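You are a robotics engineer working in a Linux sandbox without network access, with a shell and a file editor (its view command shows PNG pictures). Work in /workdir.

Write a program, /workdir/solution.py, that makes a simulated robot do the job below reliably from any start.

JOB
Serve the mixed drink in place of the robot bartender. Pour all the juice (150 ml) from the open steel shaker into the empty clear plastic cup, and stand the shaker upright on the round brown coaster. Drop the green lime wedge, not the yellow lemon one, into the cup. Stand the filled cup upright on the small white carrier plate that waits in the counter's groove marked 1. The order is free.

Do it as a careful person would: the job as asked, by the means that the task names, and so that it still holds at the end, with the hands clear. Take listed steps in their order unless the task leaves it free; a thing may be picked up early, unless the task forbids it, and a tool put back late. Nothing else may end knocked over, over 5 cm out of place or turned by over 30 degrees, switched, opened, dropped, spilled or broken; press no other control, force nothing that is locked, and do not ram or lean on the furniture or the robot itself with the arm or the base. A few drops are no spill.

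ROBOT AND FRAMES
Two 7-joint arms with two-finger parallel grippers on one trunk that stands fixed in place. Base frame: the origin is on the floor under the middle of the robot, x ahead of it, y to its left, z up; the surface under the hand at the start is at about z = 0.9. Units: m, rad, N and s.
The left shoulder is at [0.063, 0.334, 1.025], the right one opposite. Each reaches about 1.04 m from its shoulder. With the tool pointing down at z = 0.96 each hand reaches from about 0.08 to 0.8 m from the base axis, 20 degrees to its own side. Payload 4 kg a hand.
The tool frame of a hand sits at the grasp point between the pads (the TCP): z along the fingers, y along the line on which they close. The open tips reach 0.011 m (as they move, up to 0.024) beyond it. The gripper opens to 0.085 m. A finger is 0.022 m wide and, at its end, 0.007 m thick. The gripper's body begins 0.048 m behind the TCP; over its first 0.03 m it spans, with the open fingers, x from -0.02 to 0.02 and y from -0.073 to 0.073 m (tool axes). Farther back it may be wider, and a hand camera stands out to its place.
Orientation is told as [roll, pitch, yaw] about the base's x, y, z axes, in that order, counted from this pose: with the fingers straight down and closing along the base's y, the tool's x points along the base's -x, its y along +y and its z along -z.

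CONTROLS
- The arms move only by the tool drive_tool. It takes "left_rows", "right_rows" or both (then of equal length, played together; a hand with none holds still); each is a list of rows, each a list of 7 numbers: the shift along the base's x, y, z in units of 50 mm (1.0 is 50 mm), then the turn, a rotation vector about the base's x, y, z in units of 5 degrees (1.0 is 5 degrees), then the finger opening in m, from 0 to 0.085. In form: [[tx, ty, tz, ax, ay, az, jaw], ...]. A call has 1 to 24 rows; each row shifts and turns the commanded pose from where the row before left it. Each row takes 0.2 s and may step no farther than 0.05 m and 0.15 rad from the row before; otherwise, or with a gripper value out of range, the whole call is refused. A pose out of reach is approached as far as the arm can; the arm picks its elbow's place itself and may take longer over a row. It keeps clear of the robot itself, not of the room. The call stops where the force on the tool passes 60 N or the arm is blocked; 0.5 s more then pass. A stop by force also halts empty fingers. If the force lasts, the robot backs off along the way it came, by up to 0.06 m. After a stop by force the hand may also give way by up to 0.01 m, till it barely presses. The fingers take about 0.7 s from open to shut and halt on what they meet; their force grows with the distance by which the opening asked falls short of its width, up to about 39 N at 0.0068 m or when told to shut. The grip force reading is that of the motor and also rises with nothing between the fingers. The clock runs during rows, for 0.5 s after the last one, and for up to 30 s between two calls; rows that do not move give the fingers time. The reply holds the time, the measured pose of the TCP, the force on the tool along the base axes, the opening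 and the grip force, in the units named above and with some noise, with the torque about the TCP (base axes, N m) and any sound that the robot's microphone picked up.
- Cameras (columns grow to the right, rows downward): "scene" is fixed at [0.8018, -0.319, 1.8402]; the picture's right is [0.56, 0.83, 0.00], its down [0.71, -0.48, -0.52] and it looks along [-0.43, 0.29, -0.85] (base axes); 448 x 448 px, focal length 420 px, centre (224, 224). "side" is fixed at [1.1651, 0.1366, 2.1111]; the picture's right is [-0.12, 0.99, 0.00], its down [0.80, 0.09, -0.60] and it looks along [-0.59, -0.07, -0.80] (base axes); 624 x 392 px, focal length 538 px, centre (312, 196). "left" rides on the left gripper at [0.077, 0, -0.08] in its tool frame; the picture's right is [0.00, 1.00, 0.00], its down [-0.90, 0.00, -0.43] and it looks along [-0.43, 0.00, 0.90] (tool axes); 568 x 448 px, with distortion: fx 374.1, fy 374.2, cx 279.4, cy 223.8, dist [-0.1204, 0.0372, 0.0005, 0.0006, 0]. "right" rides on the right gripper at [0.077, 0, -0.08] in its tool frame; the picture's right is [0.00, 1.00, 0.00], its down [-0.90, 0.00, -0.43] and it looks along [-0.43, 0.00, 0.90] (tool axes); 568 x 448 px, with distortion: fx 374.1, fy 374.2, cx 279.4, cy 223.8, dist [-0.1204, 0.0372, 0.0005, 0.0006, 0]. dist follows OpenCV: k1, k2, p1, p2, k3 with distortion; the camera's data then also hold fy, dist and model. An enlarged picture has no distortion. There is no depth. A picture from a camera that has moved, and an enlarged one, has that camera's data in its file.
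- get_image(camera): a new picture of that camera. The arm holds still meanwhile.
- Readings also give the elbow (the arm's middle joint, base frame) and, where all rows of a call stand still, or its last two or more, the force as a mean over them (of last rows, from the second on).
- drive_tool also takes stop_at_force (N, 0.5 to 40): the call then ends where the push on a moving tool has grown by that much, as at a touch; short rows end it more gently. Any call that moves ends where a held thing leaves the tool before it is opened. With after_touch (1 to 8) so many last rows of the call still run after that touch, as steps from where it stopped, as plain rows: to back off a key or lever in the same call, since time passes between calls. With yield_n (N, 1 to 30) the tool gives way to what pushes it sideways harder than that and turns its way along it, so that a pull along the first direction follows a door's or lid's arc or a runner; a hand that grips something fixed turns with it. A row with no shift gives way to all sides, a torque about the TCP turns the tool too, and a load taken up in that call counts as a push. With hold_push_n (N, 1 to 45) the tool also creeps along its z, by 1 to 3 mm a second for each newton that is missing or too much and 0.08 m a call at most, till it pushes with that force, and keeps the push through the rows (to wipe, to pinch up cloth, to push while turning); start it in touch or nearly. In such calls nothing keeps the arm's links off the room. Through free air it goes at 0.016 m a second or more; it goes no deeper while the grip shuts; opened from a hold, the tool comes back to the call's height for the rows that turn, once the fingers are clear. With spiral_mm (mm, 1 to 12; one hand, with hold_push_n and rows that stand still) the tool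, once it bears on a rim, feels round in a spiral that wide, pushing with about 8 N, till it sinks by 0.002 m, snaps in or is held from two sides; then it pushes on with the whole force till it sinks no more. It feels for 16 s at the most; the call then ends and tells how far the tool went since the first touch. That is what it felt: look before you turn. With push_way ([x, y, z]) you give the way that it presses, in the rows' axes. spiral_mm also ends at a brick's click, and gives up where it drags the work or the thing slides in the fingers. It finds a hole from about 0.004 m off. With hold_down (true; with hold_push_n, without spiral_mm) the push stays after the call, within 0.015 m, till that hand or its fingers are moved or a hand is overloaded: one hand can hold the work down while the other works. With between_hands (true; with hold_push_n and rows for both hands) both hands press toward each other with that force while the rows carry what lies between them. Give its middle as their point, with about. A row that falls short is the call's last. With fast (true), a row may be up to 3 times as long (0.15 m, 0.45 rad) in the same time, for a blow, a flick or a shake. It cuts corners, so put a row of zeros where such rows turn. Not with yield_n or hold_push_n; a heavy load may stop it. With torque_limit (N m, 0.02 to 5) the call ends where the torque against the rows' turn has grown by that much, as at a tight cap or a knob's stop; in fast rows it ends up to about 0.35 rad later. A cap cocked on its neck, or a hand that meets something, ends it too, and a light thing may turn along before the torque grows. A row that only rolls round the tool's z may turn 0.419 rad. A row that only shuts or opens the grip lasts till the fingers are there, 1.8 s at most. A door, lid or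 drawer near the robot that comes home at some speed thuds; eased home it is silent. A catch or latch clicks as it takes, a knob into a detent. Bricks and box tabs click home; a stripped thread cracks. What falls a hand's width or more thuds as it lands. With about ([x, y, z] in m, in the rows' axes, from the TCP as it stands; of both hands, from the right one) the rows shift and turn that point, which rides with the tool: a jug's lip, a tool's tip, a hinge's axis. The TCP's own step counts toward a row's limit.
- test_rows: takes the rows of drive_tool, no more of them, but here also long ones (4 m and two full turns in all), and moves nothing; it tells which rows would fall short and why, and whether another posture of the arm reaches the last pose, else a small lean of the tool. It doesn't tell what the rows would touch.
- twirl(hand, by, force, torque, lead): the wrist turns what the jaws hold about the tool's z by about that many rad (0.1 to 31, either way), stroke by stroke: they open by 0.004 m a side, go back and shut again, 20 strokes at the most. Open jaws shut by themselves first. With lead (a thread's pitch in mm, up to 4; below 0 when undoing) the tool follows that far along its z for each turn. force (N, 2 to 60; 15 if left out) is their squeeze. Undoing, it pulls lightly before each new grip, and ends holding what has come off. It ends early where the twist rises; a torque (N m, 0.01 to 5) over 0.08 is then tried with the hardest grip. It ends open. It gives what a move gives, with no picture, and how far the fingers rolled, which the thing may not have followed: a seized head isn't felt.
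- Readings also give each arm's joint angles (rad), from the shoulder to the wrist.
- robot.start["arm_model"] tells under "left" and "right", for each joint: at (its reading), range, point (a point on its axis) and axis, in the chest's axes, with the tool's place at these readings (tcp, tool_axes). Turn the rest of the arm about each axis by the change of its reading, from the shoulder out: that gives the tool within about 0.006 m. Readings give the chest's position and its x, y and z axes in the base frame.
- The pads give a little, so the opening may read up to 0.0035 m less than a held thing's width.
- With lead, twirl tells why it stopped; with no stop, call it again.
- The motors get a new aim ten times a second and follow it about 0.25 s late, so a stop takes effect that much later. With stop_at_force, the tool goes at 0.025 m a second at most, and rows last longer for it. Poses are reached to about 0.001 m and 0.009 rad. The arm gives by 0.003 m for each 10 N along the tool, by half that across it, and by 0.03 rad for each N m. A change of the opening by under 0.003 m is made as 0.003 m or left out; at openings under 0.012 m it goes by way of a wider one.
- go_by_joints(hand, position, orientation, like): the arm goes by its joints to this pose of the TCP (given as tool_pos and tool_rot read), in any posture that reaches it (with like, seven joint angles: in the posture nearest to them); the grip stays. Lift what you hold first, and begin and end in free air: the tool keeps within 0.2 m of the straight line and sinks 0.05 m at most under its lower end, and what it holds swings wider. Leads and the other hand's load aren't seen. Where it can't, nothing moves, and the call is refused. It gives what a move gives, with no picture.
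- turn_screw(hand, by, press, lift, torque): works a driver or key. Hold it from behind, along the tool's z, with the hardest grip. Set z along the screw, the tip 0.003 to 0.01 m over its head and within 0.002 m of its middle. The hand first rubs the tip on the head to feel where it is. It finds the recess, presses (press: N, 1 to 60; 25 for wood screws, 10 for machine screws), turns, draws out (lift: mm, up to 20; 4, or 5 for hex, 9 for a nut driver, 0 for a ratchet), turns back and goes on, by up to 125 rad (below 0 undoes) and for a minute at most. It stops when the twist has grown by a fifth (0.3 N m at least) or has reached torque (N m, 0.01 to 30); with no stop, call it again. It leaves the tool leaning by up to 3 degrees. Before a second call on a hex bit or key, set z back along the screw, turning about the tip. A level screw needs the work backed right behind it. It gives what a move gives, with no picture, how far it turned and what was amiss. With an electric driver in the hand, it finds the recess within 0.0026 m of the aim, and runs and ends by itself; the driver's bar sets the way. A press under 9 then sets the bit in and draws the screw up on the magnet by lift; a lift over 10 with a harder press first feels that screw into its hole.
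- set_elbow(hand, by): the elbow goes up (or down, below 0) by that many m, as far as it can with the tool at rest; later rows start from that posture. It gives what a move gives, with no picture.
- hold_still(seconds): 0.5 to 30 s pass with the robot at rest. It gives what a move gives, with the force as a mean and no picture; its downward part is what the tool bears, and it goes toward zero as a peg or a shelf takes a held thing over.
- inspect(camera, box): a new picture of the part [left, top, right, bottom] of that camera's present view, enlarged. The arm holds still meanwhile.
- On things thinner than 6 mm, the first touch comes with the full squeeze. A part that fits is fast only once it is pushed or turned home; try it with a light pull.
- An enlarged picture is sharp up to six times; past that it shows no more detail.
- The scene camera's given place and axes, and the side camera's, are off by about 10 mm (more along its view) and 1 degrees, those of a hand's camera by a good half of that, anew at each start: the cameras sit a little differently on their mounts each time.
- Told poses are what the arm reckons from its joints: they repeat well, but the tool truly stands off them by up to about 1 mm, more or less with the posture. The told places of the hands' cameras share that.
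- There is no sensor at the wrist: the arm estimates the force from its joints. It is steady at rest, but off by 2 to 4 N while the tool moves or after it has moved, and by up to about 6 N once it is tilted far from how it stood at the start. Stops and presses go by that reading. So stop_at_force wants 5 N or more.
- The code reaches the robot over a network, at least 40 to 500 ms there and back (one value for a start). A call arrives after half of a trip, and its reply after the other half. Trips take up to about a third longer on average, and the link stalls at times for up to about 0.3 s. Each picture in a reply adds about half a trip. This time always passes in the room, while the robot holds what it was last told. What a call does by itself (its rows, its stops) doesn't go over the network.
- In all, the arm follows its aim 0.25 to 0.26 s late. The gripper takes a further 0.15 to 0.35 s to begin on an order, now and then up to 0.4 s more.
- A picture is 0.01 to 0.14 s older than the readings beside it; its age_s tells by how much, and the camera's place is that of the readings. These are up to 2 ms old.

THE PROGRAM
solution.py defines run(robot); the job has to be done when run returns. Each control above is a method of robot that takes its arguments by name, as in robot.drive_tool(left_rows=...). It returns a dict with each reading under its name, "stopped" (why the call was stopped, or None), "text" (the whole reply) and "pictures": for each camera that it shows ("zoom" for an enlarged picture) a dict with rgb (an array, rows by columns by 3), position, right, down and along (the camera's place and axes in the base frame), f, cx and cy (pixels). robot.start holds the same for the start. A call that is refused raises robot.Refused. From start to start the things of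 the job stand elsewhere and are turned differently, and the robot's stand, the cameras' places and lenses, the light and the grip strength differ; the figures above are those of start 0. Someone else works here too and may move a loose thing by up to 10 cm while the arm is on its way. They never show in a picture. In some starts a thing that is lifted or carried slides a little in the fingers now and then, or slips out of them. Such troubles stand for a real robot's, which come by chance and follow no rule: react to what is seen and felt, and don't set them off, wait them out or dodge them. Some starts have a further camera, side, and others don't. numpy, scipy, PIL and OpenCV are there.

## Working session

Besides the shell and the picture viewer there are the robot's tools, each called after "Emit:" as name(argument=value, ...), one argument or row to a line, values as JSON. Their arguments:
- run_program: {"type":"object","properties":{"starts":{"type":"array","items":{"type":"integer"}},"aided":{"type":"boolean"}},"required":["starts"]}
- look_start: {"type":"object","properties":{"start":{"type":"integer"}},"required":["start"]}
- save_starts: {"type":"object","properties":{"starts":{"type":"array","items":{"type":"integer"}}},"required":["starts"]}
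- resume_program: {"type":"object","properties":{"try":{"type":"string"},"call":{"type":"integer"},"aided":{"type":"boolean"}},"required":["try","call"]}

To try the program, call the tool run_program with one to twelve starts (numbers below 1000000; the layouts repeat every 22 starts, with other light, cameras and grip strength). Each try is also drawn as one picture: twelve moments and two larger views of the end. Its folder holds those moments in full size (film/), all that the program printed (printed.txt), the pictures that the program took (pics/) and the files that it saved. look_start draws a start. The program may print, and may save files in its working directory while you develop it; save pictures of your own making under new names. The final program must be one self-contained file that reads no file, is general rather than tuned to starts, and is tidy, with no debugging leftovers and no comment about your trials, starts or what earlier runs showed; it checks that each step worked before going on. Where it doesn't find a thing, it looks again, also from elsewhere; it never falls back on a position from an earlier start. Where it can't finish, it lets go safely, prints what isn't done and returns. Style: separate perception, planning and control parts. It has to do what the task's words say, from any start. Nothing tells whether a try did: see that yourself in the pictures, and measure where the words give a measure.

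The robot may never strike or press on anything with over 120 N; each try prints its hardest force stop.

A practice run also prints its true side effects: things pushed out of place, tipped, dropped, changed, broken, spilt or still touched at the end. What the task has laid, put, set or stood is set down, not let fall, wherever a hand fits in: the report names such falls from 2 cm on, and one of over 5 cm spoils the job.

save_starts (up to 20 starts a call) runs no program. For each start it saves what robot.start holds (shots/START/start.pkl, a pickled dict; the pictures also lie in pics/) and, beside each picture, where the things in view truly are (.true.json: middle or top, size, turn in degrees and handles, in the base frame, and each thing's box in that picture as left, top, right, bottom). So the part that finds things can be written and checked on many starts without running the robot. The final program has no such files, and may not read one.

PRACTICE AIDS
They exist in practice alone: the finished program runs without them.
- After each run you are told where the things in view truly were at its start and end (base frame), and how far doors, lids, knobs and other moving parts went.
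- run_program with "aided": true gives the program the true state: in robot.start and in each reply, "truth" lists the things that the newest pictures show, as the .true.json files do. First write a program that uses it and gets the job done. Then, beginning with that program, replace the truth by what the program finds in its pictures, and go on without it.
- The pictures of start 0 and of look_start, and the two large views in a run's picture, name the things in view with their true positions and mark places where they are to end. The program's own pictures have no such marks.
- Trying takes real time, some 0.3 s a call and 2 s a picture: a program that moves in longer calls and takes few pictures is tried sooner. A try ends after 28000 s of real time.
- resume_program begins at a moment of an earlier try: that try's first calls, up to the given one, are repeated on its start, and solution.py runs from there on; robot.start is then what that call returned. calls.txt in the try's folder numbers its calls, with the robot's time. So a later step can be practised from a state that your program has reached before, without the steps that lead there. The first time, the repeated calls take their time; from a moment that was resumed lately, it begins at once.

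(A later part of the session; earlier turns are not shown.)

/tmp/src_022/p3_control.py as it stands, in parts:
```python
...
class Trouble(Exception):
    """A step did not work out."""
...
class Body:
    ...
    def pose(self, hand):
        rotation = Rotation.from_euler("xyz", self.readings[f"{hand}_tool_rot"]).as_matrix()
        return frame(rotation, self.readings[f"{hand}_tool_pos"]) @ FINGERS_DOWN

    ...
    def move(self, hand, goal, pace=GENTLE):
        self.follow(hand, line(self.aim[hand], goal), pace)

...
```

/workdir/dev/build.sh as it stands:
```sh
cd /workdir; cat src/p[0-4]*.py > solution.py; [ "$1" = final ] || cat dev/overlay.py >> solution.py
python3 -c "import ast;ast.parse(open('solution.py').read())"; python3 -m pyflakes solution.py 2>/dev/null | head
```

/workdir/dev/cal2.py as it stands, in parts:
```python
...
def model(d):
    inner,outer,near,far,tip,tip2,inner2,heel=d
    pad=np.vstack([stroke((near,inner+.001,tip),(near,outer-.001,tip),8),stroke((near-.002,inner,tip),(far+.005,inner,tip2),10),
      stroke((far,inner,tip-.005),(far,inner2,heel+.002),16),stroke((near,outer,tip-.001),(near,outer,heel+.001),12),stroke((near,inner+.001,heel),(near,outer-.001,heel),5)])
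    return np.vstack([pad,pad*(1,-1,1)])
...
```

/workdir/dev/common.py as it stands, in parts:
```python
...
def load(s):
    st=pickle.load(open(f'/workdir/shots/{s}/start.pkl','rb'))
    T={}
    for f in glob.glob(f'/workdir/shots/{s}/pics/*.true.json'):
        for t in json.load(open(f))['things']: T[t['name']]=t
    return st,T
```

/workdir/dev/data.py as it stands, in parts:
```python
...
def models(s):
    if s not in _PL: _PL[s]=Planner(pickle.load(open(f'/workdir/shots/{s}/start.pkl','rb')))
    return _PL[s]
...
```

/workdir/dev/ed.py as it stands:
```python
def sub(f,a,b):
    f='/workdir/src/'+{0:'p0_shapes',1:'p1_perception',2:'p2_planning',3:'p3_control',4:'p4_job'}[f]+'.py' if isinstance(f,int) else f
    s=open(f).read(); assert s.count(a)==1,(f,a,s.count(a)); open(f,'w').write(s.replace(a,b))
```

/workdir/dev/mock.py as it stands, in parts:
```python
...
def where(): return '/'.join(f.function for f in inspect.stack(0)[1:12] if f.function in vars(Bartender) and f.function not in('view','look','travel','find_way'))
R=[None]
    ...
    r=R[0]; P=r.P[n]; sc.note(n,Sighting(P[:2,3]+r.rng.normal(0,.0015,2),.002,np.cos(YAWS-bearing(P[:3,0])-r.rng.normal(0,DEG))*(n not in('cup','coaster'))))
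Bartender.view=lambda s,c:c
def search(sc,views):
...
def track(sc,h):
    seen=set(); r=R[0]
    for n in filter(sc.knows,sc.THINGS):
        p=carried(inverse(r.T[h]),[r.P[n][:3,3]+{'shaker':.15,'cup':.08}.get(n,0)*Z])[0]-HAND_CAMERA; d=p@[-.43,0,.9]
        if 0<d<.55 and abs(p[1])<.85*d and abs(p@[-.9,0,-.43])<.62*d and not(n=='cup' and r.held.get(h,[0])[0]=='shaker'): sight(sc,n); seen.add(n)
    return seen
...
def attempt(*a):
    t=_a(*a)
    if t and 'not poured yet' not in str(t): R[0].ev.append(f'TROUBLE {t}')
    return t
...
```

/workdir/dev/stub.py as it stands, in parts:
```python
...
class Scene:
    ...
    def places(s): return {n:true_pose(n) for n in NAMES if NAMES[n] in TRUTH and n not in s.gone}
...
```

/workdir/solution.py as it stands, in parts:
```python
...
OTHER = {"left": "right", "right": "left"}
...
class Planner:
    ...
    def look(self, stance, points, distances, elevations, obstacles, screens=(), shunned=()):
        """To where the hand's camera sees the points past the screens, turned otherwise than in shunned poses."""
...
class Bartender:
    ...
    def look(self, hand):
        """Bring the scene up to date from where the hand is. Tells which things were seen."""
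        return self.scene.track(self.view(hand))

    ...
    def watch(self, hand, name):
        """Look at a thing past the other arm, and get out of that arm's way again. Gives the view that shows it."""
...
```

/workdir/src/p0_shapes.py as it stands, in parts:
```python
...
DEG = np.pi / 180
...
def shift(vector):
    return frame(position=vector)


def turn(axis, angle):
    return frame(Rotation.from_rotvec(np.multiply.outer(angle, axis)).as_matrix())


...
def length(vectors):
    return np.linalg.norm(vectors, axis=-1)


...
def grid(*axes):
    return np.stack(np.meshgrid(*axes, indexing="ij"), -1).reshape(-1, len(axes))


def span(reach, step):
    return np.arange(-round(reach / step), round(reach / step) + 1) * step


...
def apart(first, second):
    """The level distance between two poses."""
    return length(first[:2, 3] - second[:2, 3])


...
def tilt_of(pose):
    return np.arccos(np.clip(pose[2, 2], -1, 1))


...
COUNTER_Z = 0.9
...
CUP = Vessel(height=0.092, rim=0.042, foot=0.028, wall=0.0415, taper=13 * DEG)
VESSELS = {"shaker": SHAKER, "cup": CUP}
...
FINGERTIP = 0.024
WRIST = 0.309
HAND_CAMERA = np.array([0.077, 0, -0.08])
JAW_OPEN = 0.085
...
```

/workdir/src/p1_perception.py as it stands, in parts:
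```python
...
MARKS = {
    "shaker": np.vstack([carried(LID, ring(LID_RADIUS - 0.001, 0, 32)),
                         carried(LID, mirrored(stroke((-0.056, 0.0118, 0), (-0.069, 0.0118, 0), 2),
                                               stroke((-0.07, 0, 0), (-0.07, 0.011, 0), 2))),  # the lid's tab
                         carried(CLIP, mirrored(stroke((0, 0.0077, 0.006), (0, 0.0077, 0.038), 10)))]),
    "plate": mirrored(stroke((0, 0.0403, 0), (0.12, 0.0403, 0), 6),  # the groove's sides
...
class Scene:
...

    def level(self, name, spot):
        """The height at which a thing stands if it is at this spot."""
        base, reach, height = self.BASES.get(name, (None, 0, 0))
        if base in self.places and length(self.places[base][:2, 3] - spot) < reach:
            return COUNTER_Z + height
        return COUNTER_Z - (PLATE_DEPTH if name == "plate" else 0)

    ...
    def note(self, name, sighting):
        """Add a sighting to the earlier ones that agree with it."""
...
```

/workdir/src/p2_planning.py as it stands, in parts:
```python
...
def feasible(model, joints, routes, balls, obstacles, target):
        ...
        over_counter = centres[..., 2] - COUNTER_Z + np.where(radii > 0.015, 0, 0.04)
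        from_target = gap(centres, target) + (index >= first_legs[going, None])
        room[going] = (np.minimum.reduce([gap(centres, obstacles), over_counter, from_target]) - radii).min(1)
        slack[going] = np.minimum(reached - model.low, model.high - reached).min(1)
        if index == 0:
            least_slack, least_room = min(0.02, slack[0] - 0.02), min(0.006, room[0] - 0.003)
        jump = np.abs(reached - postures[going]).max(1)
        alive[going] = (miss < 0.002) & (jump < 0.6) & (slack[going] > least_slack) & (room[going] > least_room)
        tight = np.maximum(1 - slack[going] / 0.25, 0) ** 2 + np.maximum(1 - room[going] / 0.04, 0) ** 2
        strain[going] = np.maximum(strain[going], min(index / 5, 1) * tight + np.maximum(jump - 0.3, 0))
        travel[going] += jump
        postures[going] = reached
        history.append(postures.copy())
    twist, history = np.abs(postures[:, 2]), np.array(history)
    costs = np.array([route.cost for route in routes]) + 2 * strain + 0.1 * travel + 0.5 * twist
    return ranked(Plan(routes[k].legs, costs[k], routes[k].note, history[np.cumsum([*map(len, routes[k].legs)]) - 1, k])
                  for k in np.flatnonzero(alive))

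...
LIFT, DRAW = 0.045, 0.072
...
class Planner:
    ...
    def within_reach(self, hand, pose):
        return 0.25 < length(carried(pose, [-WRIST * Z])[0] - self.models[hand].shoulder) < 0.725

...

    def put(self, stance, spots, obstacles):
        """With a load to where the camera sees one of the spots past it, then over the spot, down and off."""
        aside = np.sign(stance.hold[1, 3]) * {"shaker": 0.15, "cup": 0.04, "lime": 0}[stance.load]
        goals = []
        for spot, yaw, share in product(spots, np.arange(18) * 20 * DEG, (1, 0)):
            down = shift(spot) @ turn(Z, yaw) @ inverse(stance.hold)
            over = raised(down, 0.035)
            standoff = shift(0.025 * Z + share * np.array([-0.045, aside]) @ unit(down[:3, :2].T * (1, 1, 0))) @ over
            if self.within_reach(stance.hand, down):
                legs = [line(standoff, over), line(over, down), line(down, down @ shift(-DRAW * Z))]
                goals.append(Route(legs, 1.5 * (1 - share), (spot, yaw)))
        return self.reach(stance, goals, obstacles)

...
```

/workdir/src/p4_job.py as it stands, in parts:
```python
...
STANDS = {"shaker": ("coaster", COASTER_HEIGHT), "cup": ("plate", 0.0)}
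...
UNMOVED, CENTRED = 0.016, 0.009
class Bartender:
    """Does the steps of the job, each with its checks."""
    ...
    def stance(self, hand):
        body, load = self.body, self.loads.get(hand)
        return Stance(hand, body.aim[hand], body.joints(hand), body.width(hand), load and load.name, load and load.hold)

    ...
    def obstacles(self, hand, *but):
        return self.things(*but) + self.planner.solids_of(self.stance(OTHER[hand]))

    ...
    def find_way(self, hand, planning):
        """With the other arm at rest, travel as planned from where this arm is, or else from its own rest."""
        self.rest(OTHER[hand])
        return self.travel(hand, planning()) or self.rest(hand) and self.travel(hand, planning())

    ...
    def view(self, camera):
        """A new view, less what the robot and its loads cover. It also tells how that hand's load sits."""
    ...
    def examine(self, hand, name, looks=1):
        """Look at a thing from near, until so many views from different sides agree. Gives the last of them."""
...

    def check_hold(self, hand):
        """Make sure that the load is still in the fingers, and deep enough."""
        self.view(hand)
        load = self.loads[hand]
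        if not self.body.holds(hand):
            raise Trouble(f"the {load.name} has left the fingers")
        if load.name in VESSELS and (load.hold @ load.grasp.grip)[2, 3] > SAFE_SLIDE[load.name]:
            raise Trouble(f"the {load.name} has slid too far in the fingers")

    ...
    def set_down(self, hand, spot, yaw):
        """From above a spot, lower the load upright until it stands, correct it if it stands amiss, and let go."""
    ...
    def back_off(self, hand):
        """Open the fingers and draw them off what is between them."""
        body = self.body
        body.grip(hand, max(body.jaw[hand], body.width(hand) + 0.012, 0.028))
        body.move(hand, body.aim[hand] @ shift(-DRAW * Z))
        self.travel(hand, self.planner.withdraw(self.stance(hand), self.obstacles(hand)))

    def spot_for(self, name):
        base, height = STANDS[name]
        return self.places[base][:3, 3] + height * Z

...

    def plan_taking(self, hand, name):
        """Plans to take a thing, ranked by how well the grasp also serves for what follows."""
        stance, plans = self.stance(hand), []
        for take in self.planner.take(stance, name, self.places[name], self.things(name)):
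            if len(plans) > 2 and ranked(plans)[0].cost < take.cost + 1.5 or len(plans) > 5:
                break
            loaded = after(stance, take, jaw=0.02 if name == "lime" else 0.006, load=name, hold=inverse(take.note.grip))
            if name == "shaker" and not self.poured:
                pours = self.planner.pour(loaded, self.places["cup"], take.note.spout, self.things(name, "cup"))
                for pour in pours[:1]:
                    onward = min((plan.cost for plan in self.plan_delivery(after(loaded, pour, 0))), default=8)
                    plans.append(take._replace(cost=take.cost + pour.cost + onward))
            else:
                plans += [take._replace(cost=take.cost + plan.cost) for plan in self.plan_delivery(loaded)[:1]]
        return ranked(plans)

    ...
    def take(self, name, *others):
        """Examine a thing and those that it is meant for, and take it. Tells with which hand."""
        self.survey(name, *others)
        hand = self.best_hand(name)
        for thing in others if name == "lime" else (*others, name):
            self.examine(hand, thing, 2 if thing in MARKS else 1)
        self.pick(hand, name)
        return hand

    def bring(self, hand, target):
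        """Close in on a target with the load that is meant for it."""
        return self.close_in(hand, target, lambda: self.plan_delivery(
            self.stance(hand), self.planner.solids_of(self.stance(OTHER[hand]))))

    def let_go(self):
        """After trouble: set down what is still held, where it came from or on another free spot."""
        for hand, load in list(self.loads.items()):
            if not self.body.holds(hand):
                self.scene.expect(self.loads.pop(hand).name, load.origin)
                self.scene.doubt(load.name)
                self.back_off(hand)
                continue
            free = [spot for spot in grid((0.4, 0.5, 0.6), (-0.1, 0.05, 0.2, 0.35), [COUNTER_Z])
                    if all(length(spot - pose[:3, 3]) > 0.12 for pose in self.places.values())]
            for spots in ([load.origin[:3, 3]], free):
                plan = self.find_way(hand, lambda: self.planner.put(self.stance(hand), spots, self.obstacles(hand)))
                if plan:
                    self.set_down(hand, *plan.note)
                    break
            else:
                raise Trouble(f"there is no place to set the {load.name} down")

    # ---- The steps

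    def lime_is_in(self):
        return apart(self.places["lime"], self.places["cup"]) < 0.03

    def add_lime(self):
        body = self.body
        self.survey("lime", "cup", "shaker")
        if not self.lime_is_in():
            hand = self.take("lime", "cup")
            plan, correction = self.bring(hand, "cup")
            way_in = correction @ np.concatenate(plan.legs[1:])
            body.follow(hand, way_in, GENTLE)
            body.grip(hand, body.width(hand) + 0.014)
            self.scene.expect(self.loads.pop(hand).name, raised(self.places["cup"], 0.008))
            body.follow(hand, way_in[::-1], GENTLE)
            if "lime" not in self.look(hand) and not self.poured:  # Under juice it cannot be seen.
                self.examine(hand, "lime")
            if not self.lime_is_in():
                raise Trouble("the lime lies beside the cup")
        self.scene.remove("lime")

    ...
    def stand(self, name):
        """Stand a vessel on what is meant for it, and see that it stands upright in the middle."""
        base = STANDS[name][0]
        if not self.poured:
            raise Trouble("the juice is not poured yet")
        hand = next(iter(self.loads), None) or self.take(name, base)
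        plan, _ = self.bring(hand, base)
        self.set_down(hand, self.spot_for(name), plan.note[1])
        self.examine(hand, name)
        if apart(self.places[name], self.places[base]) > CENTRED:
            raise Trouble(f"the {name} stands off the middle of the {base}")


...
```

View /tmp/m.png

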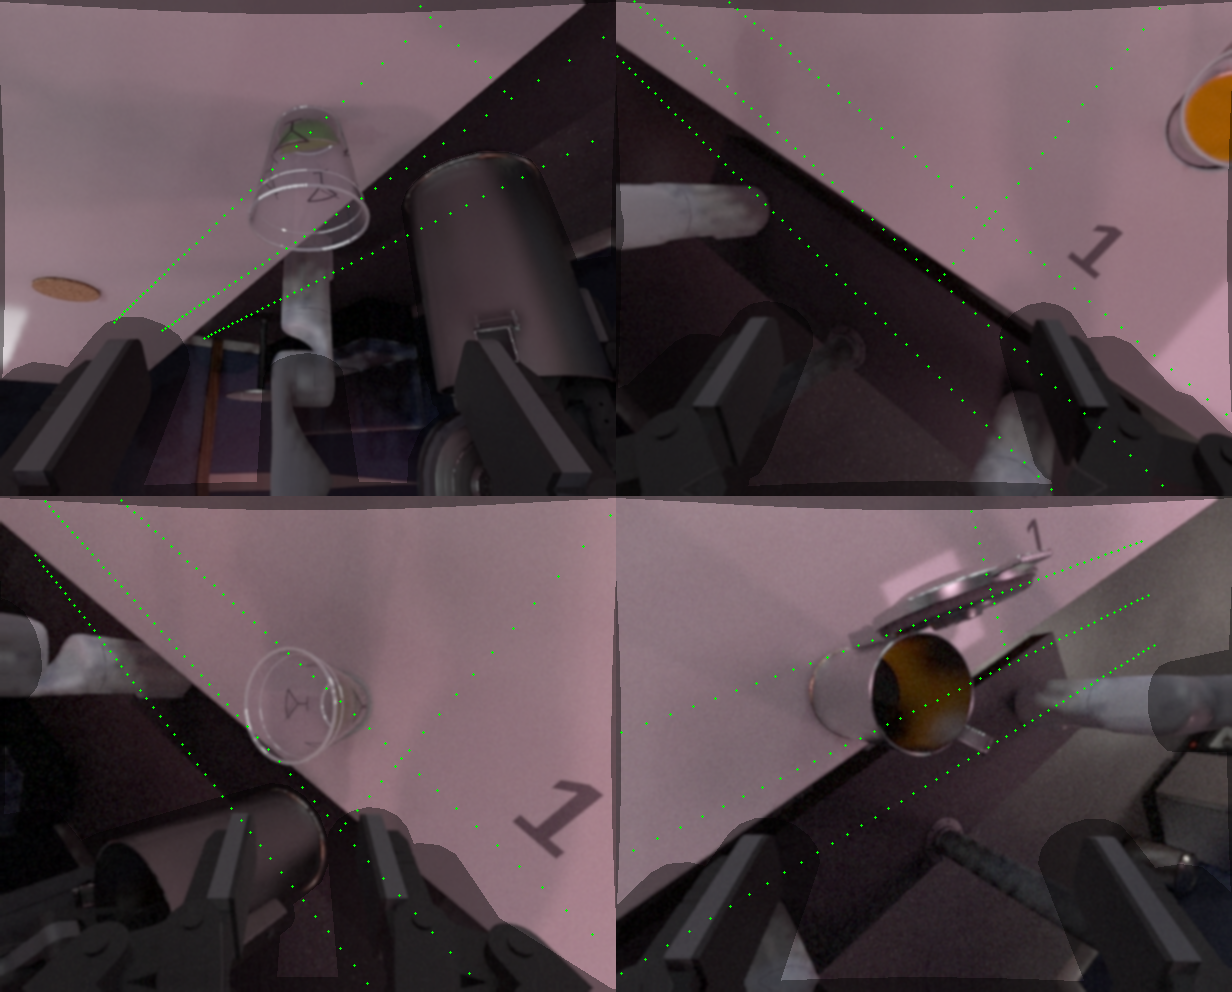

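```bash
cd /workdir/dev; cat > e.py <<'E'
from ed import sub
sub(0,'''WRIST = 0.309
''','''WRIST, ARM_LENGTH = 0.309, 0.734
''')
sub(2,'''        tight = np.maximum(1 - slack[going] / 0.25, 0) ** 2 + np.maximum(1 - room[going] / 0.04, 0) ** 2
''','''        margins = (slack[going] / 0.25, room[going] / 0.04, (ARM_LENGTH - length(points[:, 5] - model.shoulder)) / 0.045)
        tight = sum(np.maximum(1 - margin, 0) ** 2 for margin in margins)
''')
sub(2,'''        margins = (slack[going] / 0.25, room[going] / 0.04, (ARM_LENGTH - length(points[:, 5] - model.shoulder)) / 0.045)
        tight = sum(np.maximum(1 - margin, 0) ** 2 for margin in margins)
''','''        spare = ARM_LENGTH - length(points[:, 5] - model.shoulder)
        tight = (np.maximum(1 - np.c_[slack[going] / 0.25, room[going] / 0.04, spare / 0.045], 0) ** 2).sum(1)
''')
sub(2,'self.models[hand].shoulder) < 0.725','self.models[hand].shoulder) < ARM_LENGTH - 0.009')
sub(2,'''    def put(self, stance, spots, obstacles):
        """With a load to where the camera sees one of the spots past it, then over the spot, down and off."""''','''    def put(self, stance, spots, obstacles, looking=True):
        """With a load over one of the spots, down and off; if looking, by way of where the camera sees the spot."""''')
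sub(2,'''np.arange(18) * 20 * DEG, (1, 0)):''','''np.arange(18) * 20 * DEG, (1, 0) if looking else (0,)):''')
sub(1,'''    def level(self, name, spot):''','''    def near(self, first, second, distance):
        return {first, second} <= set(self.places) and apart(self.places[first], self.places[second]) < distance

    def has_room(self, spot):
        """Whether the counter is plain and empty round a spot: behind its front edge and left of the grooves."""
        return ("plate" in self.places and (spot[:2] - self.places["plate"][:2, 3] > (-0.19, 0.12)).all()
                and all(length(spot[:2] - pose[:2, 3]) > 0.12 for pose in self.places.values()))

    def level(self, name, spot):''')
sub(4,'''        body.move(hand, body.aim[hand] @ shift(-DRAW * Z))
        self.travel''','''        attempt(body.move, hand, body.aim[hand] @ shift(-DRAW * Z))  # As far as the arm reaches.
        self.travel''')
sub(4,'''            self.examine(hand, thing, 2 if thing in MARKS else 1)
''','''            if thing in VESSELS or not self.scene.near(name, thing, 0.08):  # What it stands on is hidden.
                self.examine(hand, thing, 2 if thing in MARKS else 1)
''')
s=open('/workdir/src/p4_job.py').read()
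a=s.index('            free = [spot for spot in grid('); b=s.index('                if plan:\n                    self.set_down')
sub(4,s[a:b],'''            below = np.r_[(self.body.aim[hand] @ load.hold)[:2, 3], COUNTER_Z]
            around = below + grid(span(0.2, 0.1), span(0.2, 0.1), [0])
            for spots in ([below] * self.scene.has_room(below), [load.origin[:3, 3]],
                          list(filter(self.scene.has_room, around))):
                plan = spots and self.find_way(
                    hand, lambda: self.planner.put(self.stance(hand), spots, self.obstacles(hand), looking=False))
''')
sub(4,'''"""After trouble: set down what is still held, where it came from or on another free spot."""''','''"""After trouble: set down what is still held, right below, where it came from, or on another free spot."""''')
sub(4,'''    def lime_is_in(self):
        return apart(self.places["lime"], self.places["cup"]) < 0.03

''','')
sub(4,'''        if not self.lime_is_in():
            hand =''','''        if not self.scene.near("lime", "cup", CUP.foot):
            hand =''')
sub(4,'''            if not self.lime_is_in():''','''            if not self.scene.near("lime", "cup", CUP.foot):''')
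s=open('/workdir/src/p4_job.py').read()
a=s.index('        base = STANDS[name][0]\n'); b=s.index('            raise Trouble(f"the {name} stands off')
sub(4,s[a:b],'''        base, hand = STANDS[name][0], next(iter(self.loads), None)
        if not self.poured:
            raise Trouble("the juice is not poured yet")
        if hand:
            self.check_hold(hand)
        if not self.scene.near(name, base, CENTRED):
            hand = hand or self.take(name, base)
            plan, _ = self.bring(hand, base)
            self.set_down(hand, self.spot_for(name), plan.note[1])
        self.examine(hand or ("left" if self.places[name][1, 3] > 0 else "right"), name)
        if not self.scene.near(name, base, CENTRED):
''')
sub(1,'''        return ("plate" in self.places and (spot[:2] - self.places["plate"][:2, 3] > (-0.19, 0.12)).all()
''','''        return ("plate" in self.places and all(spot[:2] - self.places["plate"][:2, 3] > (-0.19, 0.12))
''')
E
python3 e.py; sh build.sh; python3 - <<'E'
s=open('/workdir/dev/mock.py').read()
# random slides in the mock
s=s.replace("Bartender.view=lambda s,c:c","""def view(s,c):
    r=R[0]
    if c in s.loads and c in r.held and s.loads[c].name!='lime':
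        n,H,w=r.held[c]
        if r.rng.random()<SLIDE and 'set_down' not in where() and tilt_of(r.P[n])<1:
            D=shift(r.rng.uniform(.003,.03 if n=='shaker' else .012)*Z)@turn(Y,r.rng.uniform(-6,6)*DEG); r.held[c]=(n,D@H,w); s.loads[c]=s.loads[c]._replace(hold=D@s.loads[c].hold); r.ev.append('slide')
    return c
SLIDE=float(os.environ.get('SLIDE',0))
Bartender.view=view""")
open('/workdir/dev/mock.py','w').write(s)
E
SLIDE=0.2 python3 mock.py "range(22)" | sort -n | sed "s/'u': [0-9]*,* *//; s/'//g; s/{shaker:.*//" | cut -c1-400
```

```text
0 ok 249 cpu26 [1.37 0.37] [0.46 0.  ] {} 
1 ok 292 cpu36 [1.84 0.6 ] [0.36 0.  ] {cost5 left close_in/pick/take/pour: 1, slide: 2, TROUBLE the shaker has slid too far in the fingers: 1, } 
2 ok 258 cpu38 [1.72 0.79] [0.33 0.  ] {cost5 left close_in/pick/take/pour: 1, slide: 1, } 
3 ok 255 cpu26 [1.12 0.38] [0.51 0.  ] {slide: 2, SHORT back_off/set_down/stand [-0.22  0.94  0.43  0.16 -0.38  2.06 -1.87]: 1} 
4 ok 328 cpu47 [3.   1.15] [0.35 0.  ] {slide: 2, leaning: 2, TROUBLE the shaker has slid too far in the fingers: 1, noway left let_go: 2} 
5 ok 303 cpu53 [1.88 0.63] [0.25 0.  ] {slide: 3, TROUBLE the shaker has slid too far in the fingers: 1} 
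6 ok 262 cpu34 [1.69 1.19] [0.33 0.  ] {cost5 left close_in/pick/take/pour: 1, slide: 1} 
7 ok 246 cpu45 [1.58 1.12] [0.42 0.  ] {slide: 1} 
8 ok 266 cpu50 [1.33 1.06] [0.47 0.  ] {cost6 left close_in/pick/take/pour: 1, slide: 1} 
9 ok 261 cpu33 [1.06 0.43] [0.37 0.  ] {slide: 1} 
10 ok 264 cpu37 [1.42 0.89] [0.38 0.  ] {slide: 1} 
11 ok 243 cpu25 [1.29 0.37] [0.46 0.  ] {slide: 2, } 
12 ok 246 cpu37 [1.37 0.84] [0.5 0. ] {slide: 1} 
13 ok 283 cpu44 [1.63 0.51] [0.63 0.  ] {slide: 1, TROUBLE the cup has slid too far in the fingers: 1} 
14 ok 250 cpu45 [1.67 1.43] [0.43 0.  ] {cost6 left close_in/pick/take/pour: 1, slide: 3, } 
15 ok 238 cpu37 [1.37 0.38] [0.54 0.  ] {slide: 3} 
16 ok 299 cpu50 [1.8  0.98] [0.35 0.  ] {slide: 1, TROUBLE the shaker has slid too far in the fingers: 1, cost6 left close_in/pick/take/pour: 1, watch2: 1, } 
17 ok 259 cpu47 [1.62 1.35] [0.43 0.  ] {slide: 1} 
18 ok 353 cpu77 [5.19 4.41] [0.35 0.  ] {cost5 left close_in/pick/take/pour: 2, slide: 3, leaning: 3, noway left close_in/pour: 1, TROUBLE the shaker has slid too far in the fingers: 1} 
19 ok 238 cpu33 [0.94 0.37] [0.55 0.  ] {slide: 1} 
20 ok 244 cpu19 [1.22 0.57] [0.54 0.  ] {slide: 1} 
21 ok 385 cpu111 [2.57 1.93] [0.41 0.  ] {leaning: 2, slide: 3, TROUBLE the shaker has slid too far in the fingers: 2, cost5 left close_in/pick/take/pour: 2} 
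```

```bash
cd /workdir/dev; cat > e.py <<'E'
from ed import sub
sub(4,'''        """Make sure that the load is still in the fingers, and deep enough."""
        self.view(hand)
        load = self.loads[hand]
''','''        """Make sure that the load is still in the fingers, and deep enough. Gives the view that shows it."""
        view, load = self.view(hand), self.loads[hand]
''')
sub(4,'''            raise Trouble(f"the {load.name} has slid too far in the fingers")
''','''            raise Trouble(f"the {load.name} has slid too far in the fingers")
        return view
''')
sub(4,'''            seen = name in self.look(hand) or load and self.watch(OTHER[hand], name)
''','''            view = self.check_hold(hand) if load else self.view(hand)
            seen = name in self.scene.track(view) or load and self.watch(OTHER[hand], name)
''')
sub(4,'''        self.check_hold(hand)
        way = [body.aim[hand]]''','''        way = [body.aim[hand]]''')
sub(4,'''    def look(self, hand):
        """Bring the scene up to date from where the hand is. Tells which things were seen."""
        return self.scene.track(self.view(hand))

''','')
sub(4,'''            if "lime" not in self.look(hand) and not self.poured:''','''            if "lime" not in self.scene.track(self.view(hand)) and not self.poured:''')
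E
python3 e.py; sh build.sh; grep -n "self.look(" ../solution.py; awk 'length>120{print FILENAME":"FNR": "length": "$0}' ../src/*.py
SLIDE=0.2 python3 mock.py "[4,18,21,1,5,16]+list(range(22,34))" | sort -n | sed "s/'u': [0-9]*,* *//; s/'//g; s/{shaker:.*//" | cut -c1-400
```

```text
1 ok 291 cpu35 [1.99 0.82] [0.36 0.  ] {cost5 left close_in/pick/take/pour: 1, slide: 2, TROUBLE the shaker has slid too far in the fingers: 1} 
4 ok 290 cpu32 [1.23 0.37] [0.36 0.  ] {slide: 1, TROUBLE the shaker has slid too far in the fingers: 1} 
5 ok 262 cpu47 [1.68 1.06] [0.24 0.  ] {} 
16 ok 283 cpu41 [1.78 1.02] [0.36 0.  ] {slide: 2, TROUBLE the shaker has slid too far in the fingers: 1, } 
18 ok 433 cpu72 [4.78 1.84] [0.36 0.  ] {cost5 left close_in/pick/take/pour: 1, slide: 6, leaning: 1, TROUBLE the shaker has slid too far in the fingers: 3, noway left let_go: 2} 
21 ok 373 cpu56 [2.15 1.  ] [0.41 0.  ] {leaning: 1, slide: 4, TROUBLE the shaker has slid too far in the fingers: 2} 
22 ok 341 cpu44 [1.84 0.83] [0.47 0.  ] {TROUBLE the lime lies beside the cup: 1, slide: 4, TROUBLE the shaker has slid too far in the fingers: 1, } 
23 ok 291 cpu32 [1.4  0.84] [0.49 0.  ] {cost5 left close_in/pick/take/pour: 1, slide: 4, TROUBLE the cup has slid too far in the fingers: 1} 
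24 ok 270 cpu37 [1.82 0.99] [0.34 0.  ] {cost6 left close_in/pick/take/pour: 1} 
25 ok 255 cpu21 [1.14 0.37] [0.4 0. ] {} 
26 ok 240 cpu31 [0.97 0.37] [0.33 0.  ] {} 
27 ok 279 cpu56 [1.63 1.25] [0.23 0.  ] {TROUBLE the lime lies beside the cup: 1, TROUBLE neither hand can take the lime from where it is: 1, leaning: 1} 
28 ok 248 cpu23 [1.79 1.39] [0.43 0.  ] {cost7 left close_in/pick/take/pour: 1, slide: 1, leaning: 1} 
29 ok 240 cpu41 [1.49 1.11] [0.4 0. ] {leaning: 1, } 
30 ok 342 cpu58 [1.41 0.86] [1.22 0.  ] {cost6 left close_in/pick/take/pour: 1, slide: 3, TROUBLE the cup has slid too far in the fingers: 2} 
31 ok 414 cpu50 [1.91 0.37] [0.37 0.  ] {slide: 3, TROUBLE the shaker has slid too far in the fingers: 3} 
32 ok 320 cpu44 [1.67 0.55] [0.4 0. ] {slide: 2, TROUBLE the shaker has slid too far in the fingers: 1} 
33 ok 298 cpu42 [1.23 0.38] [1.21 0.  ] {cost5 left close_in/pick/take/pour: 1, slide: 3, TROUBLE the cup has slid too far in the fingers: 1} 
```

```bash
cd /workdir/dev; cat > e.py <<'E'
from ed import sub
sub(4,'''    def check_hold(self, hand):
        """Make sure that the load is still in the fingers, and deep enough. Gives the view that shows it."""''','''    def check_hold(self, hand, arrived=False):
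        """Make sure that the load is still in the fingers, deep enough to go on unless it has arrived. Gives the view."""''')
sub(4,'''"""Make sure that the load is still in the fingers, deep enough to go on unless it has arrived. Gives the view."""''','''"""Make sure that the load is still in the fingers, and deep enough to carry it on. Gives the view taken."""''')
sub(4,'''        if load.name in VESSELS and (load.hold''','''        if load.name in VESSELS and not arrived and (load.hold''')
sub(4,'''self.check_hold(hand) if load else''','''self.check_hold(hand, arrived=name in ("coaster", "plate")) if load else''')
s=open('/workdir/src/p4_job.py').read()
a=s.index('            below = np.r_'); b=s.index('    # ---- The steps')
sub(4,s[a:b],'''            plan = self.find_way(hand, lambda: self.plan_riddance(hand))
            if not plan:
                raise Trouble(f"there is no place to set the {load.name} down")
            self.set_down(hand, *plan.note)

''')
sub(4,'''"""After trouble: set down what is still held, right below, where it came from, or on another free spot."""''','''"""After trouble: set down what is still held."""''')
sub(4,'''    def plan_taking(''','''    def plan_parking(self, hand):
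        """Plans to set a load down right below, or else where it came from, or else on a free spot nearby."""
        stance, has_room = self.stance(hand), self.scene.has_room
        below = np.r_[(stance.pose @ stance.hold)[:2, 3], COUNTER_Z]
        nearby = below + grid(span(0.2, 0.1), span(0.2, 0.1), [0])
        for spots in ([below] * has_room(below), [self.loads[hand].origin[:3, 3]], list(filter(has_room, nearby))):
            plans = self.planner.put(stance, spots, self.obstacles(hand), looking=False)
            if plans:
                break
        return plans

    def plan_taking(''')
sub(4,'plan_riddance','plan_parking')
E
python3 e.py; sh build.sh; awk 'length>120{print FILENAME":"FNR": "length": "$0}' ../src/*.py
SLIDE=0.2 python3 mock.py "[18,30,33,31]" | sort -n | sed "s/'u': [0-9]*,* *//; s/'//g; s/{shaker:.*//" | cut -c1-400; (SLIDE=0.1 nice python3 mock.py "range(34,200)" > /tmp/mock2.txt 2>&1 &)
```

```text
18 ok 316 cpu62 [2.63 2.09] [0.35 0.  ] {cost5 left close_in/pick/take/pour: 1, slide: 5, leaning: 2, TROUBLE the shaker has slid too far in the fingers: 1} 
30 ok 260 cpu49 [1.41 0.86] [0.42 0.  ] {cost6 left close_in/pick/take/pour: 1, slide: 2} 
31 ok 325 cpu40 [1.63 0.37] [0.37 0.  ] {slide: 2, TROUBLE the shaker has slid too far in the fingers: 1} 
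33 ok 253 cpu31 [1.23 0.38] [0.47 0.  ] {cost5 left close_in/pick/take/pour: 1, slide: 3, } 
```

Emit:
run_program(
  starts=[107,5,3,14,0,18,17,1],
  aided=true,
)

```text
start 107: the program ran to its end; ended at 293 s after 149 calls; force stops 0; side effects: none; picture: runs/033_start107/film.png
truly, at the start (base frame, m): left steel shaker middle [0.427, 0.018, 0.982], turned 163.0 degrees; clear plastic cup middle [0.476, 0.173, 0.947], turned -120.0 degrees; coaster middle [0.701, 0.319, 0.903], turned -74.0 degrees; lime wedge middle [0.644, 0.015, 0.91], turned -59.0 degrees; first lane plate top [0.511, -0.27, 0.886], turned -90.0 degrees; left steel shaker lid middle [0.411, -0.036, 1.115], turned to 95.0 degrees (shut 0.0, open 105.0); left steel shaker clip middle [0.402, 0.093, 1.039], turned to 50.0 degrees (shut 0.0, open 50.0); first lane carrier middle [0.529, -0.272, 0.885], slid to 0.9 (shut 0.0, open 0.9)
truly, at the end (base frame, m): left steel shaker middle [0.701, 0.323, 0.988], turned 28.0 degrees; clear plastic cup middle [0.512, -0.271, 0.933], turned -122.0 degrees; coaster middle [0.701, 0.319, 0.903], turned -74.0 degrees; lime wedge middle [0.496, -0.271, 0.916], turned 91.0 degrees; first lane plate top [0.511, -0.27, 0.886], turned -90.0 degrees
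truly, parts that move: left steel shaker lid turns from 0 (shut) to 105 (open) degrees: 95 at the start, 95 to 95.2 on the way, 95.1 at the end; left steel shaker clip turns from 0 (shut) to 50 (open) degrees: 50 at the start, 50 to 50 on the way, 50 at the end; first lane carrier slides from 0 (shut) to 900 (open) mm: 900 at the start, 900 to 900 on the way, 900 at the end

start 5: the program ran to its end; ended at 354 s after 148 calls; force stops 0; side effects: none; picture: runs/033_start5/film.png
truly, at the start (base frame, m): left steel shaker middle [0.423, 0.107, 0.982], turned -95.0 degrees; clear plastic cup middle [0.4, -0.155, 0.947], turned -90.0 degrees; coaster middle [0.602, 0.392, 0.903], turned -2.0 degrees; lime wedge middle [0.441, 0.002, 0.91], turned 120.0 degrees; first lane plate top [0.461, -0.27, 0.886], turned -90.0 degrees; left steel shaker lid middle [0.479, 0.102, 1.115], turned to 95.0 degrees (shut 0.0, open 105.0); left steel shaker clip middle [0.354, 0.067, 1.039], turned to 50.0 degrees (shut 0.0, open 50.0); first lane carrier middle [0.479, -0.272, 0.885], slid to 0.9 (shut 0.0, open 0.9); lemon wedge middle [0.6, 0.045, 0.912], turned -90.0 degrees
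truly, at the end (base frame, m): left steel shaker middle [0.604, 0.388, 0.988], turned -150.0 degrees; clear plastic cup middle [0.46, -0.27, 0.933], turned -88.0 degrees; coaster middle [0.602, 0.391, 0.903], turned -2.0 degrees; lime wedge middle [0.46, -0.271, 0.898], turned 123.0 degrees; first lane plate top [0.461, -0.27, 0.886], turned -90.0 degrees; left steel shaker clip middle [0.531, 0.421, 1.045], turned to 50.0 degrees (shut 0.0, open 50.0)
truly, parts that move: left steel shaker lid turns from 0 (shut) to 105 (open) degrees: 95 at the start, 94.9 to 95.1 on the way, 95 at the end; left steel shaker clip turns from 0 (shut) to 50 (open) degrees: 50 at the start, 50 to 50 on the way, 50 at the end; first lane carrier slides from 0 (shut) to 900 (open) mm: 900 at the start, 899.8 to 900 on the way, 899.8 at the end

start 3: the program ran to its end; ended at 332 s after 169 calls; force stops 0; side effects: none; picture: runs/033_start3/film.png
truly, at the start (base frame, m): left steel shaker middle [0.537, 0.393, 0.982], turned 160.0 degrees; clear plastic cup middle [0.535, 0.046, 0.947], turned 104.0 degrees; coaster middle [0.699, 0.512, 0.903], turned 35.0 degrees; lime wedge middle [0.375, 0.165, 0.91], turned -69.0 degrees; first lane plate top [0.511, -0.27, 0.886], turned -90.0 degrees; left steel shaker lid middle [0.517, 0.34, 1.115], turned to 95.0 degrees (shut 0.0, open 105.0); left steel shaker clip middle [0.516, 0.469, 1.039], turned to 50.0 degrees (shut 0.0, open 50.0); first lane carrier middle [0.529, -0.272, 0.885], slid to 0.9 (shut 0.0, open 0.9)
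truly, at the end (base frame, m): left steel shaker middle [0.697, 0.508, 0.988], turned -135.0 degrees; clear plastic cup middle [0.513, -0.27, 0.933], turned 84.0 degrees; coaster middle [0.7, 0.512, 0.903], turned 35.0 degrees; first lane plate top [0.513, -0.27, 0.886], turned -90.0 degrees; left steel shaker clip middle [0.618, 0.522, 1.045], turned to 50.0 degrees (shut 0.0, open 50.0)
truly, parts that move: left steel shaker lid turns from 0 (shut) to 105 (open) degrees: 95 at the start, 94.7 to 95.1 on the way, 95.1 at the end; left steel shaker clip turns from 0 (shut) to 50 (open) degrees: 50 at the start, 50 to 50 on the way, 50 at the end; first lane carrier slides from 0 (shut) to 900 (open) mm: 900 at the start, 898 to 900 on the way, 898.2 at the end

start 14: the program ran to its end; ended at 478 s after 200 calls; force stops 0; side effects: none; picture: runs/033_start14/film.png
truly, at the start (base frame, m): left steel shaker middle [0.469, 0.09, 0.982], turned -124.0 degrees; clear plastic cup middle [0.381, -0.102, 0.947], turned 171.0 degrees; coaster middle [0.684, 0.421, 0.903], turned 24.0 degrees; lime wedge middle [0.525, -0.044, 0.91], turned 143.0 degrees; first lane plate top [0.511, -0.32, 0.886], turned -90.0 degrees; left steel shaker clip middle [0.389, 0.087, 1.039], turned to 50.0 degrees (shut 0.0, open 50.0); left steel shaker lid middle [0.516, 0.059, 1.115], turned to 95.0 degrees (shut 0.0, open 105.0); first lane carrier middle [0.529, -0.322, 0.885], slid to 0.9 (shut 0.0, open 0.9)
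truly, at the end (base frame, m): left steel shaker middle [0.685, 0.419, 0.988], turned -131.0 degrees; clear plastic cup middle [0.511, -0.322, 0.933], turned 132.0 degrees; coaster middle [0.684, 0.421, 0.903], turned 24.0 degrees; lime wedge middle [0.507, -0.322, 0.897], turned 105.0 degrees; first lane plate top [0.511, -0.32, 0.886], turned -90.0 degrees; left steel shaker clip middle [0.606, 0.426, 1.045], turned to 50.0 degrees (shut 0.0, open 50.0)
truly, parts that move: left steel shaker clip turns from 0 (shut) to 50 (open) degrees: 50 at the start, 49.9 to 50 on the way, 50 at the end; left steel shaker lid turns from 0 (shut) to 105 (open) degrees: 95 at the start, 94.7 to 95.9 on the way, 95.9 at the end; first lane carrier slides from 0 (shut) to 900 (open) mm: 900 at the start, 900 to 900 on the way, 900 at the end
67 TROUBLE the shaker has slid too far in the fingers

start 0: the program ran to its end; ended at 311 s after 142 calls; force stops 0; side effects: none; picture: runs/033_start0/film.png
truly, at the start (base frame, m): left steel shaker middle [0.256, 0.112, 0.982], turned 107.0 degrees; clear plastic cup middle [0.567, 0.005, 0.947], turned -84.0 degrees; coaster middle [0.319, 0.436, 0.903], turned 161.0 degrees; lime wedge middle [0.667, 0.157, 0.91], turned -105.0 degrees; first lane plate top [0.461, -0.32, 0.886], turned -90.0 degrees; left steel shaker clip middle [0.304, 0.176, 1.039], turned to 50.0 degrees (shut 0.0, open 50.0); left steel shaker lid middle [0.202, 0.096, 1.115], turned to 95.0 degrees (shut 0.0, open 105.0); first lane carrier middle [0.479, -0.322, 0.885], slid to 0.9 (shut 0.0, open 0.9); lemon wedge middle [0.6, 0.272, 0.912], turned -90.0 degrees
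truly, at the end (base frame, m): left steel shaker middle [0.322, 0.437, 0.988], turned -50.0 degrees; clear plastic cup middle [0.461, -0.32, 0.933], turned -106.0 degrees; coaster middle [0.319, 0.436, 0.903], turned 162.0 degrees; lime wedge middle [0.47, -0.329, 0.907], turned -131.0 degrees; first lane plate top [0.461, -0.32, 0.886], turned -90.0 degrees; left steel shaker lid middle [0.365, 0.474, 1.121], turned to 95.2 degrees (shut 0.0, open 105.0); left steel shaker clip middle [0.302, 0.36, 1.045], turned to 50.0 degrees (shut 0.0, open 50.0)
truly, parts that move: left steel shaker clip turns from 0 (shut) to 50 (open) degrees: 50 at the start, 50 to 50 on the way, 50 at the end; left steel shaker lid turns from 0 (shut) to 105 (open) degrees: 95 at the start, 95 to 95.3 on the way, 95.2 at the end; first lane carrier slides from 0 (shut) to 900 (open) mm: 900 at the start, 899.1 to 900 on the way, 899.7 at the end

start 18: the program ran to its end; ended at 293 s after 142 calls; force stops 0; side effects: none; picture: runs/033_start18/film.png
truly, at the start (base frame, m): left steel shaker middle [0.48, 0.234, 0.982], turned -71.0 degrees; clear plastic cup middle [0.577, -0.094, 0.947], turned -105.0 degrees; coaster middle [0.283, 0.445, 0.903], turned 142.0 degrees; lime wedge middle [0.498, 0.062, 0.91], turned 122.0 degrees; first lane plate top [0.461, -0.32, 0.886], turned -90.0 degrees; left steel shaker clip middle [0.434, 0.169, 1.039], turned to 50.0 degrees (shut 0.0, open 50.0); left steel shaker lid middle [0.534, 0.252, 1.115], turned to 95.0 degrees (shut 0.0, open 105.0); first lane carrier middle [0.479, -0.322, 0.885], slid to 0.9 (shut 0.0, open 0.9); lemon wedge middle [0.6, 0.22, 0.912], turned -90.0 degrees
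truly, at the end (base frame, m): left steel shaker middle [0.29, 0.447, 0.988], turned -49.0 degrees; clear plastic cup middle [0.46, -0.321, 0.933], turned -129.0 degrees; coaster middle [0.284, 0.445, 0.903], turned 143.0 degrees; lime wedge middle [0.446, -0.324, 0.908], turned 103.0 degrees; first lane plate top [0.466, -0.32, 0.886], turned -90.0 degrees; left steel shaker lid middle [0.334, 0.484, 1.121], turned to 95.2 degrees (shut 0.0, open 105.0); left steel shaker clip middle [0.271, 0.37, 1.045], turned to 50.0 degrees (shut 0.0, open 50.0)
truly, parts that move: left steel shaker clip turns from 0 (shut) to 50 (open) degrees: 50 at the start, 50 to 50 on the way, 50 at the end; left steel shaker lid turns from 0 (shut) to 105 (open) degrees: 95 at the start, 94.8 to 95.2 on the way, 95.2 at the end; first lane carrier slides from 0 (shut) to 900 (open) mm: 900 at the start, 895.3 to 900 on the way, 895.3 at the end

start 17: the program ran to its end; ended at 315 s after 145 calls; force stops 0; side effects: none; picture: runs/033_start17/film.png
truly, at the start (base frame, m): left steel shaker middle [0.247, 0.158, 0.982], turned 12.0 degrees; clear plastic cup middle [0.251, -0.081, 0.947], turned 10.0 degrees; coaster middle [0.603, 0.308, 0.903], turned 79.0 degrees; lime wedge middle [0.621, 0.006, 0.91], turned -154.0 degrees; first lane plate top [0.411, -0.319, 0.886], turned -90.0 degrees; left steel shaker lid middle [0.235, 0.214, 1.115], turned to 95.0 degrees (shut 0.0, open 105.0); left steel shaker clip middle [0.306, 0.105, 1.039], turned to 50.0 degrees (shut 0.0, open 50.0); lemon wedge middle [0.497, 0.1, 0.912], turned -90.0 degrees; first lane carrier middle [0.429, -0.322, 0.885], slid to 0.9 (shut 0.0, open 0.9)
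truly, at the end (base frame, m): left steel shaker middle [0.605, 0.304, 0.988], turned -169.0 degrees; clear plastic cup middle [0.412, -0.317, 0.933], turned 8.0 degrees; coaster middle [0.601, 0.308, 0.903], turned 79.0 degrees; lime wedge middle [0.4, -0.318, 0.907], turned 85.0 degrees; first lane plate top [0.411, -0.32, 0.886], turned -90.0 degrees; left steel shaker clip middle [0.547, 0.358, 1.045], turned to 50.0 degrees (shut 0.0, open 50.0)
truly, parts that move: left steel shaker lid turns from 0 (shut) to 105 (open) degrees: 95 at the start, 94.3 to 95 on the way, 94.4 at the end; left steel shaker clip turns from 0 (shut) to 50 (open) degrees: 50 at the start, 50 to 50 on the way, 50 at the end; first lane carrier slides from 0 (shut) to 900 (open) mm: 900 at the start, 899.8 to 900 on the way, 899.8 at the end

start 1: the program ran to its end; ended at 306 s after 153 calls; force stops 0; side effects: none; picture: runs/033_start1/film.png
truly, at the start (base frame, m): left steel shaker middle [0.483, 0.134, 0.982], turned -142.0 degrees; clear plastic cup middle [0.383, -0.033, 0.947], turned 101.0 degrees; coaster middle [0.406, 0.376, 0.903], turned 174.0 degrees; lime wedge middle [0.609, -0.047, 0.91], turned 176.0 degrees; first lane plate top [0.461, -0.27, 0.886], turned -90.0 degrees; left steel shaker clip middle [0.407, 0.158, 1.039], turned to 50.0 degrees (shut 0.0, open 50.0); left steel shaker lid middle [0.518, 0.09, 1.115], turned to 95.0 degrees (shut 0.0, open 105.0); first lane carrier middle [0.479, -0.272, 0.885], slid to 0.9 (shut 0.0, open 0.9)
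truly, at the end (base frame, m): left steel shaker middle [0.407, 0.371, 0.988], turned -152.0 degrees; clear plastic cup middle [0.463, -0.271, 0.933], turned 123.0 degrees; coaster middle [0.406, 0.375, 0.903], turned 174.0 degrees; first lane plate top [0.461, -0.27, 0.886], turned -90.0 degrees; left steel shaker clip middle [0.336, 0.406, 1.045], turned to 50.0 degrees (shut 0.0, open 50.0); left steel shaker lid middle [0.433, 0.32, 1.121], turned to 95.2 degrees (shut 0.0, open 105.0)
truly, parts that move: left steel shaker clip turns from 0 (shut) to 50 (open) degrees: 50 at the start, 50 to 50 on the way, 50 at the end; left steel shaker lid turns from 0 (shut) to 105 (open) degrees: 95 at the start, 95 to 95.2 on the way, 95.2 at the end; first lane carrier slides from 0 (shut) to 900 (open) mm: 900 at the start, 899.9 to 900 on the way, 899.9 at the end
```

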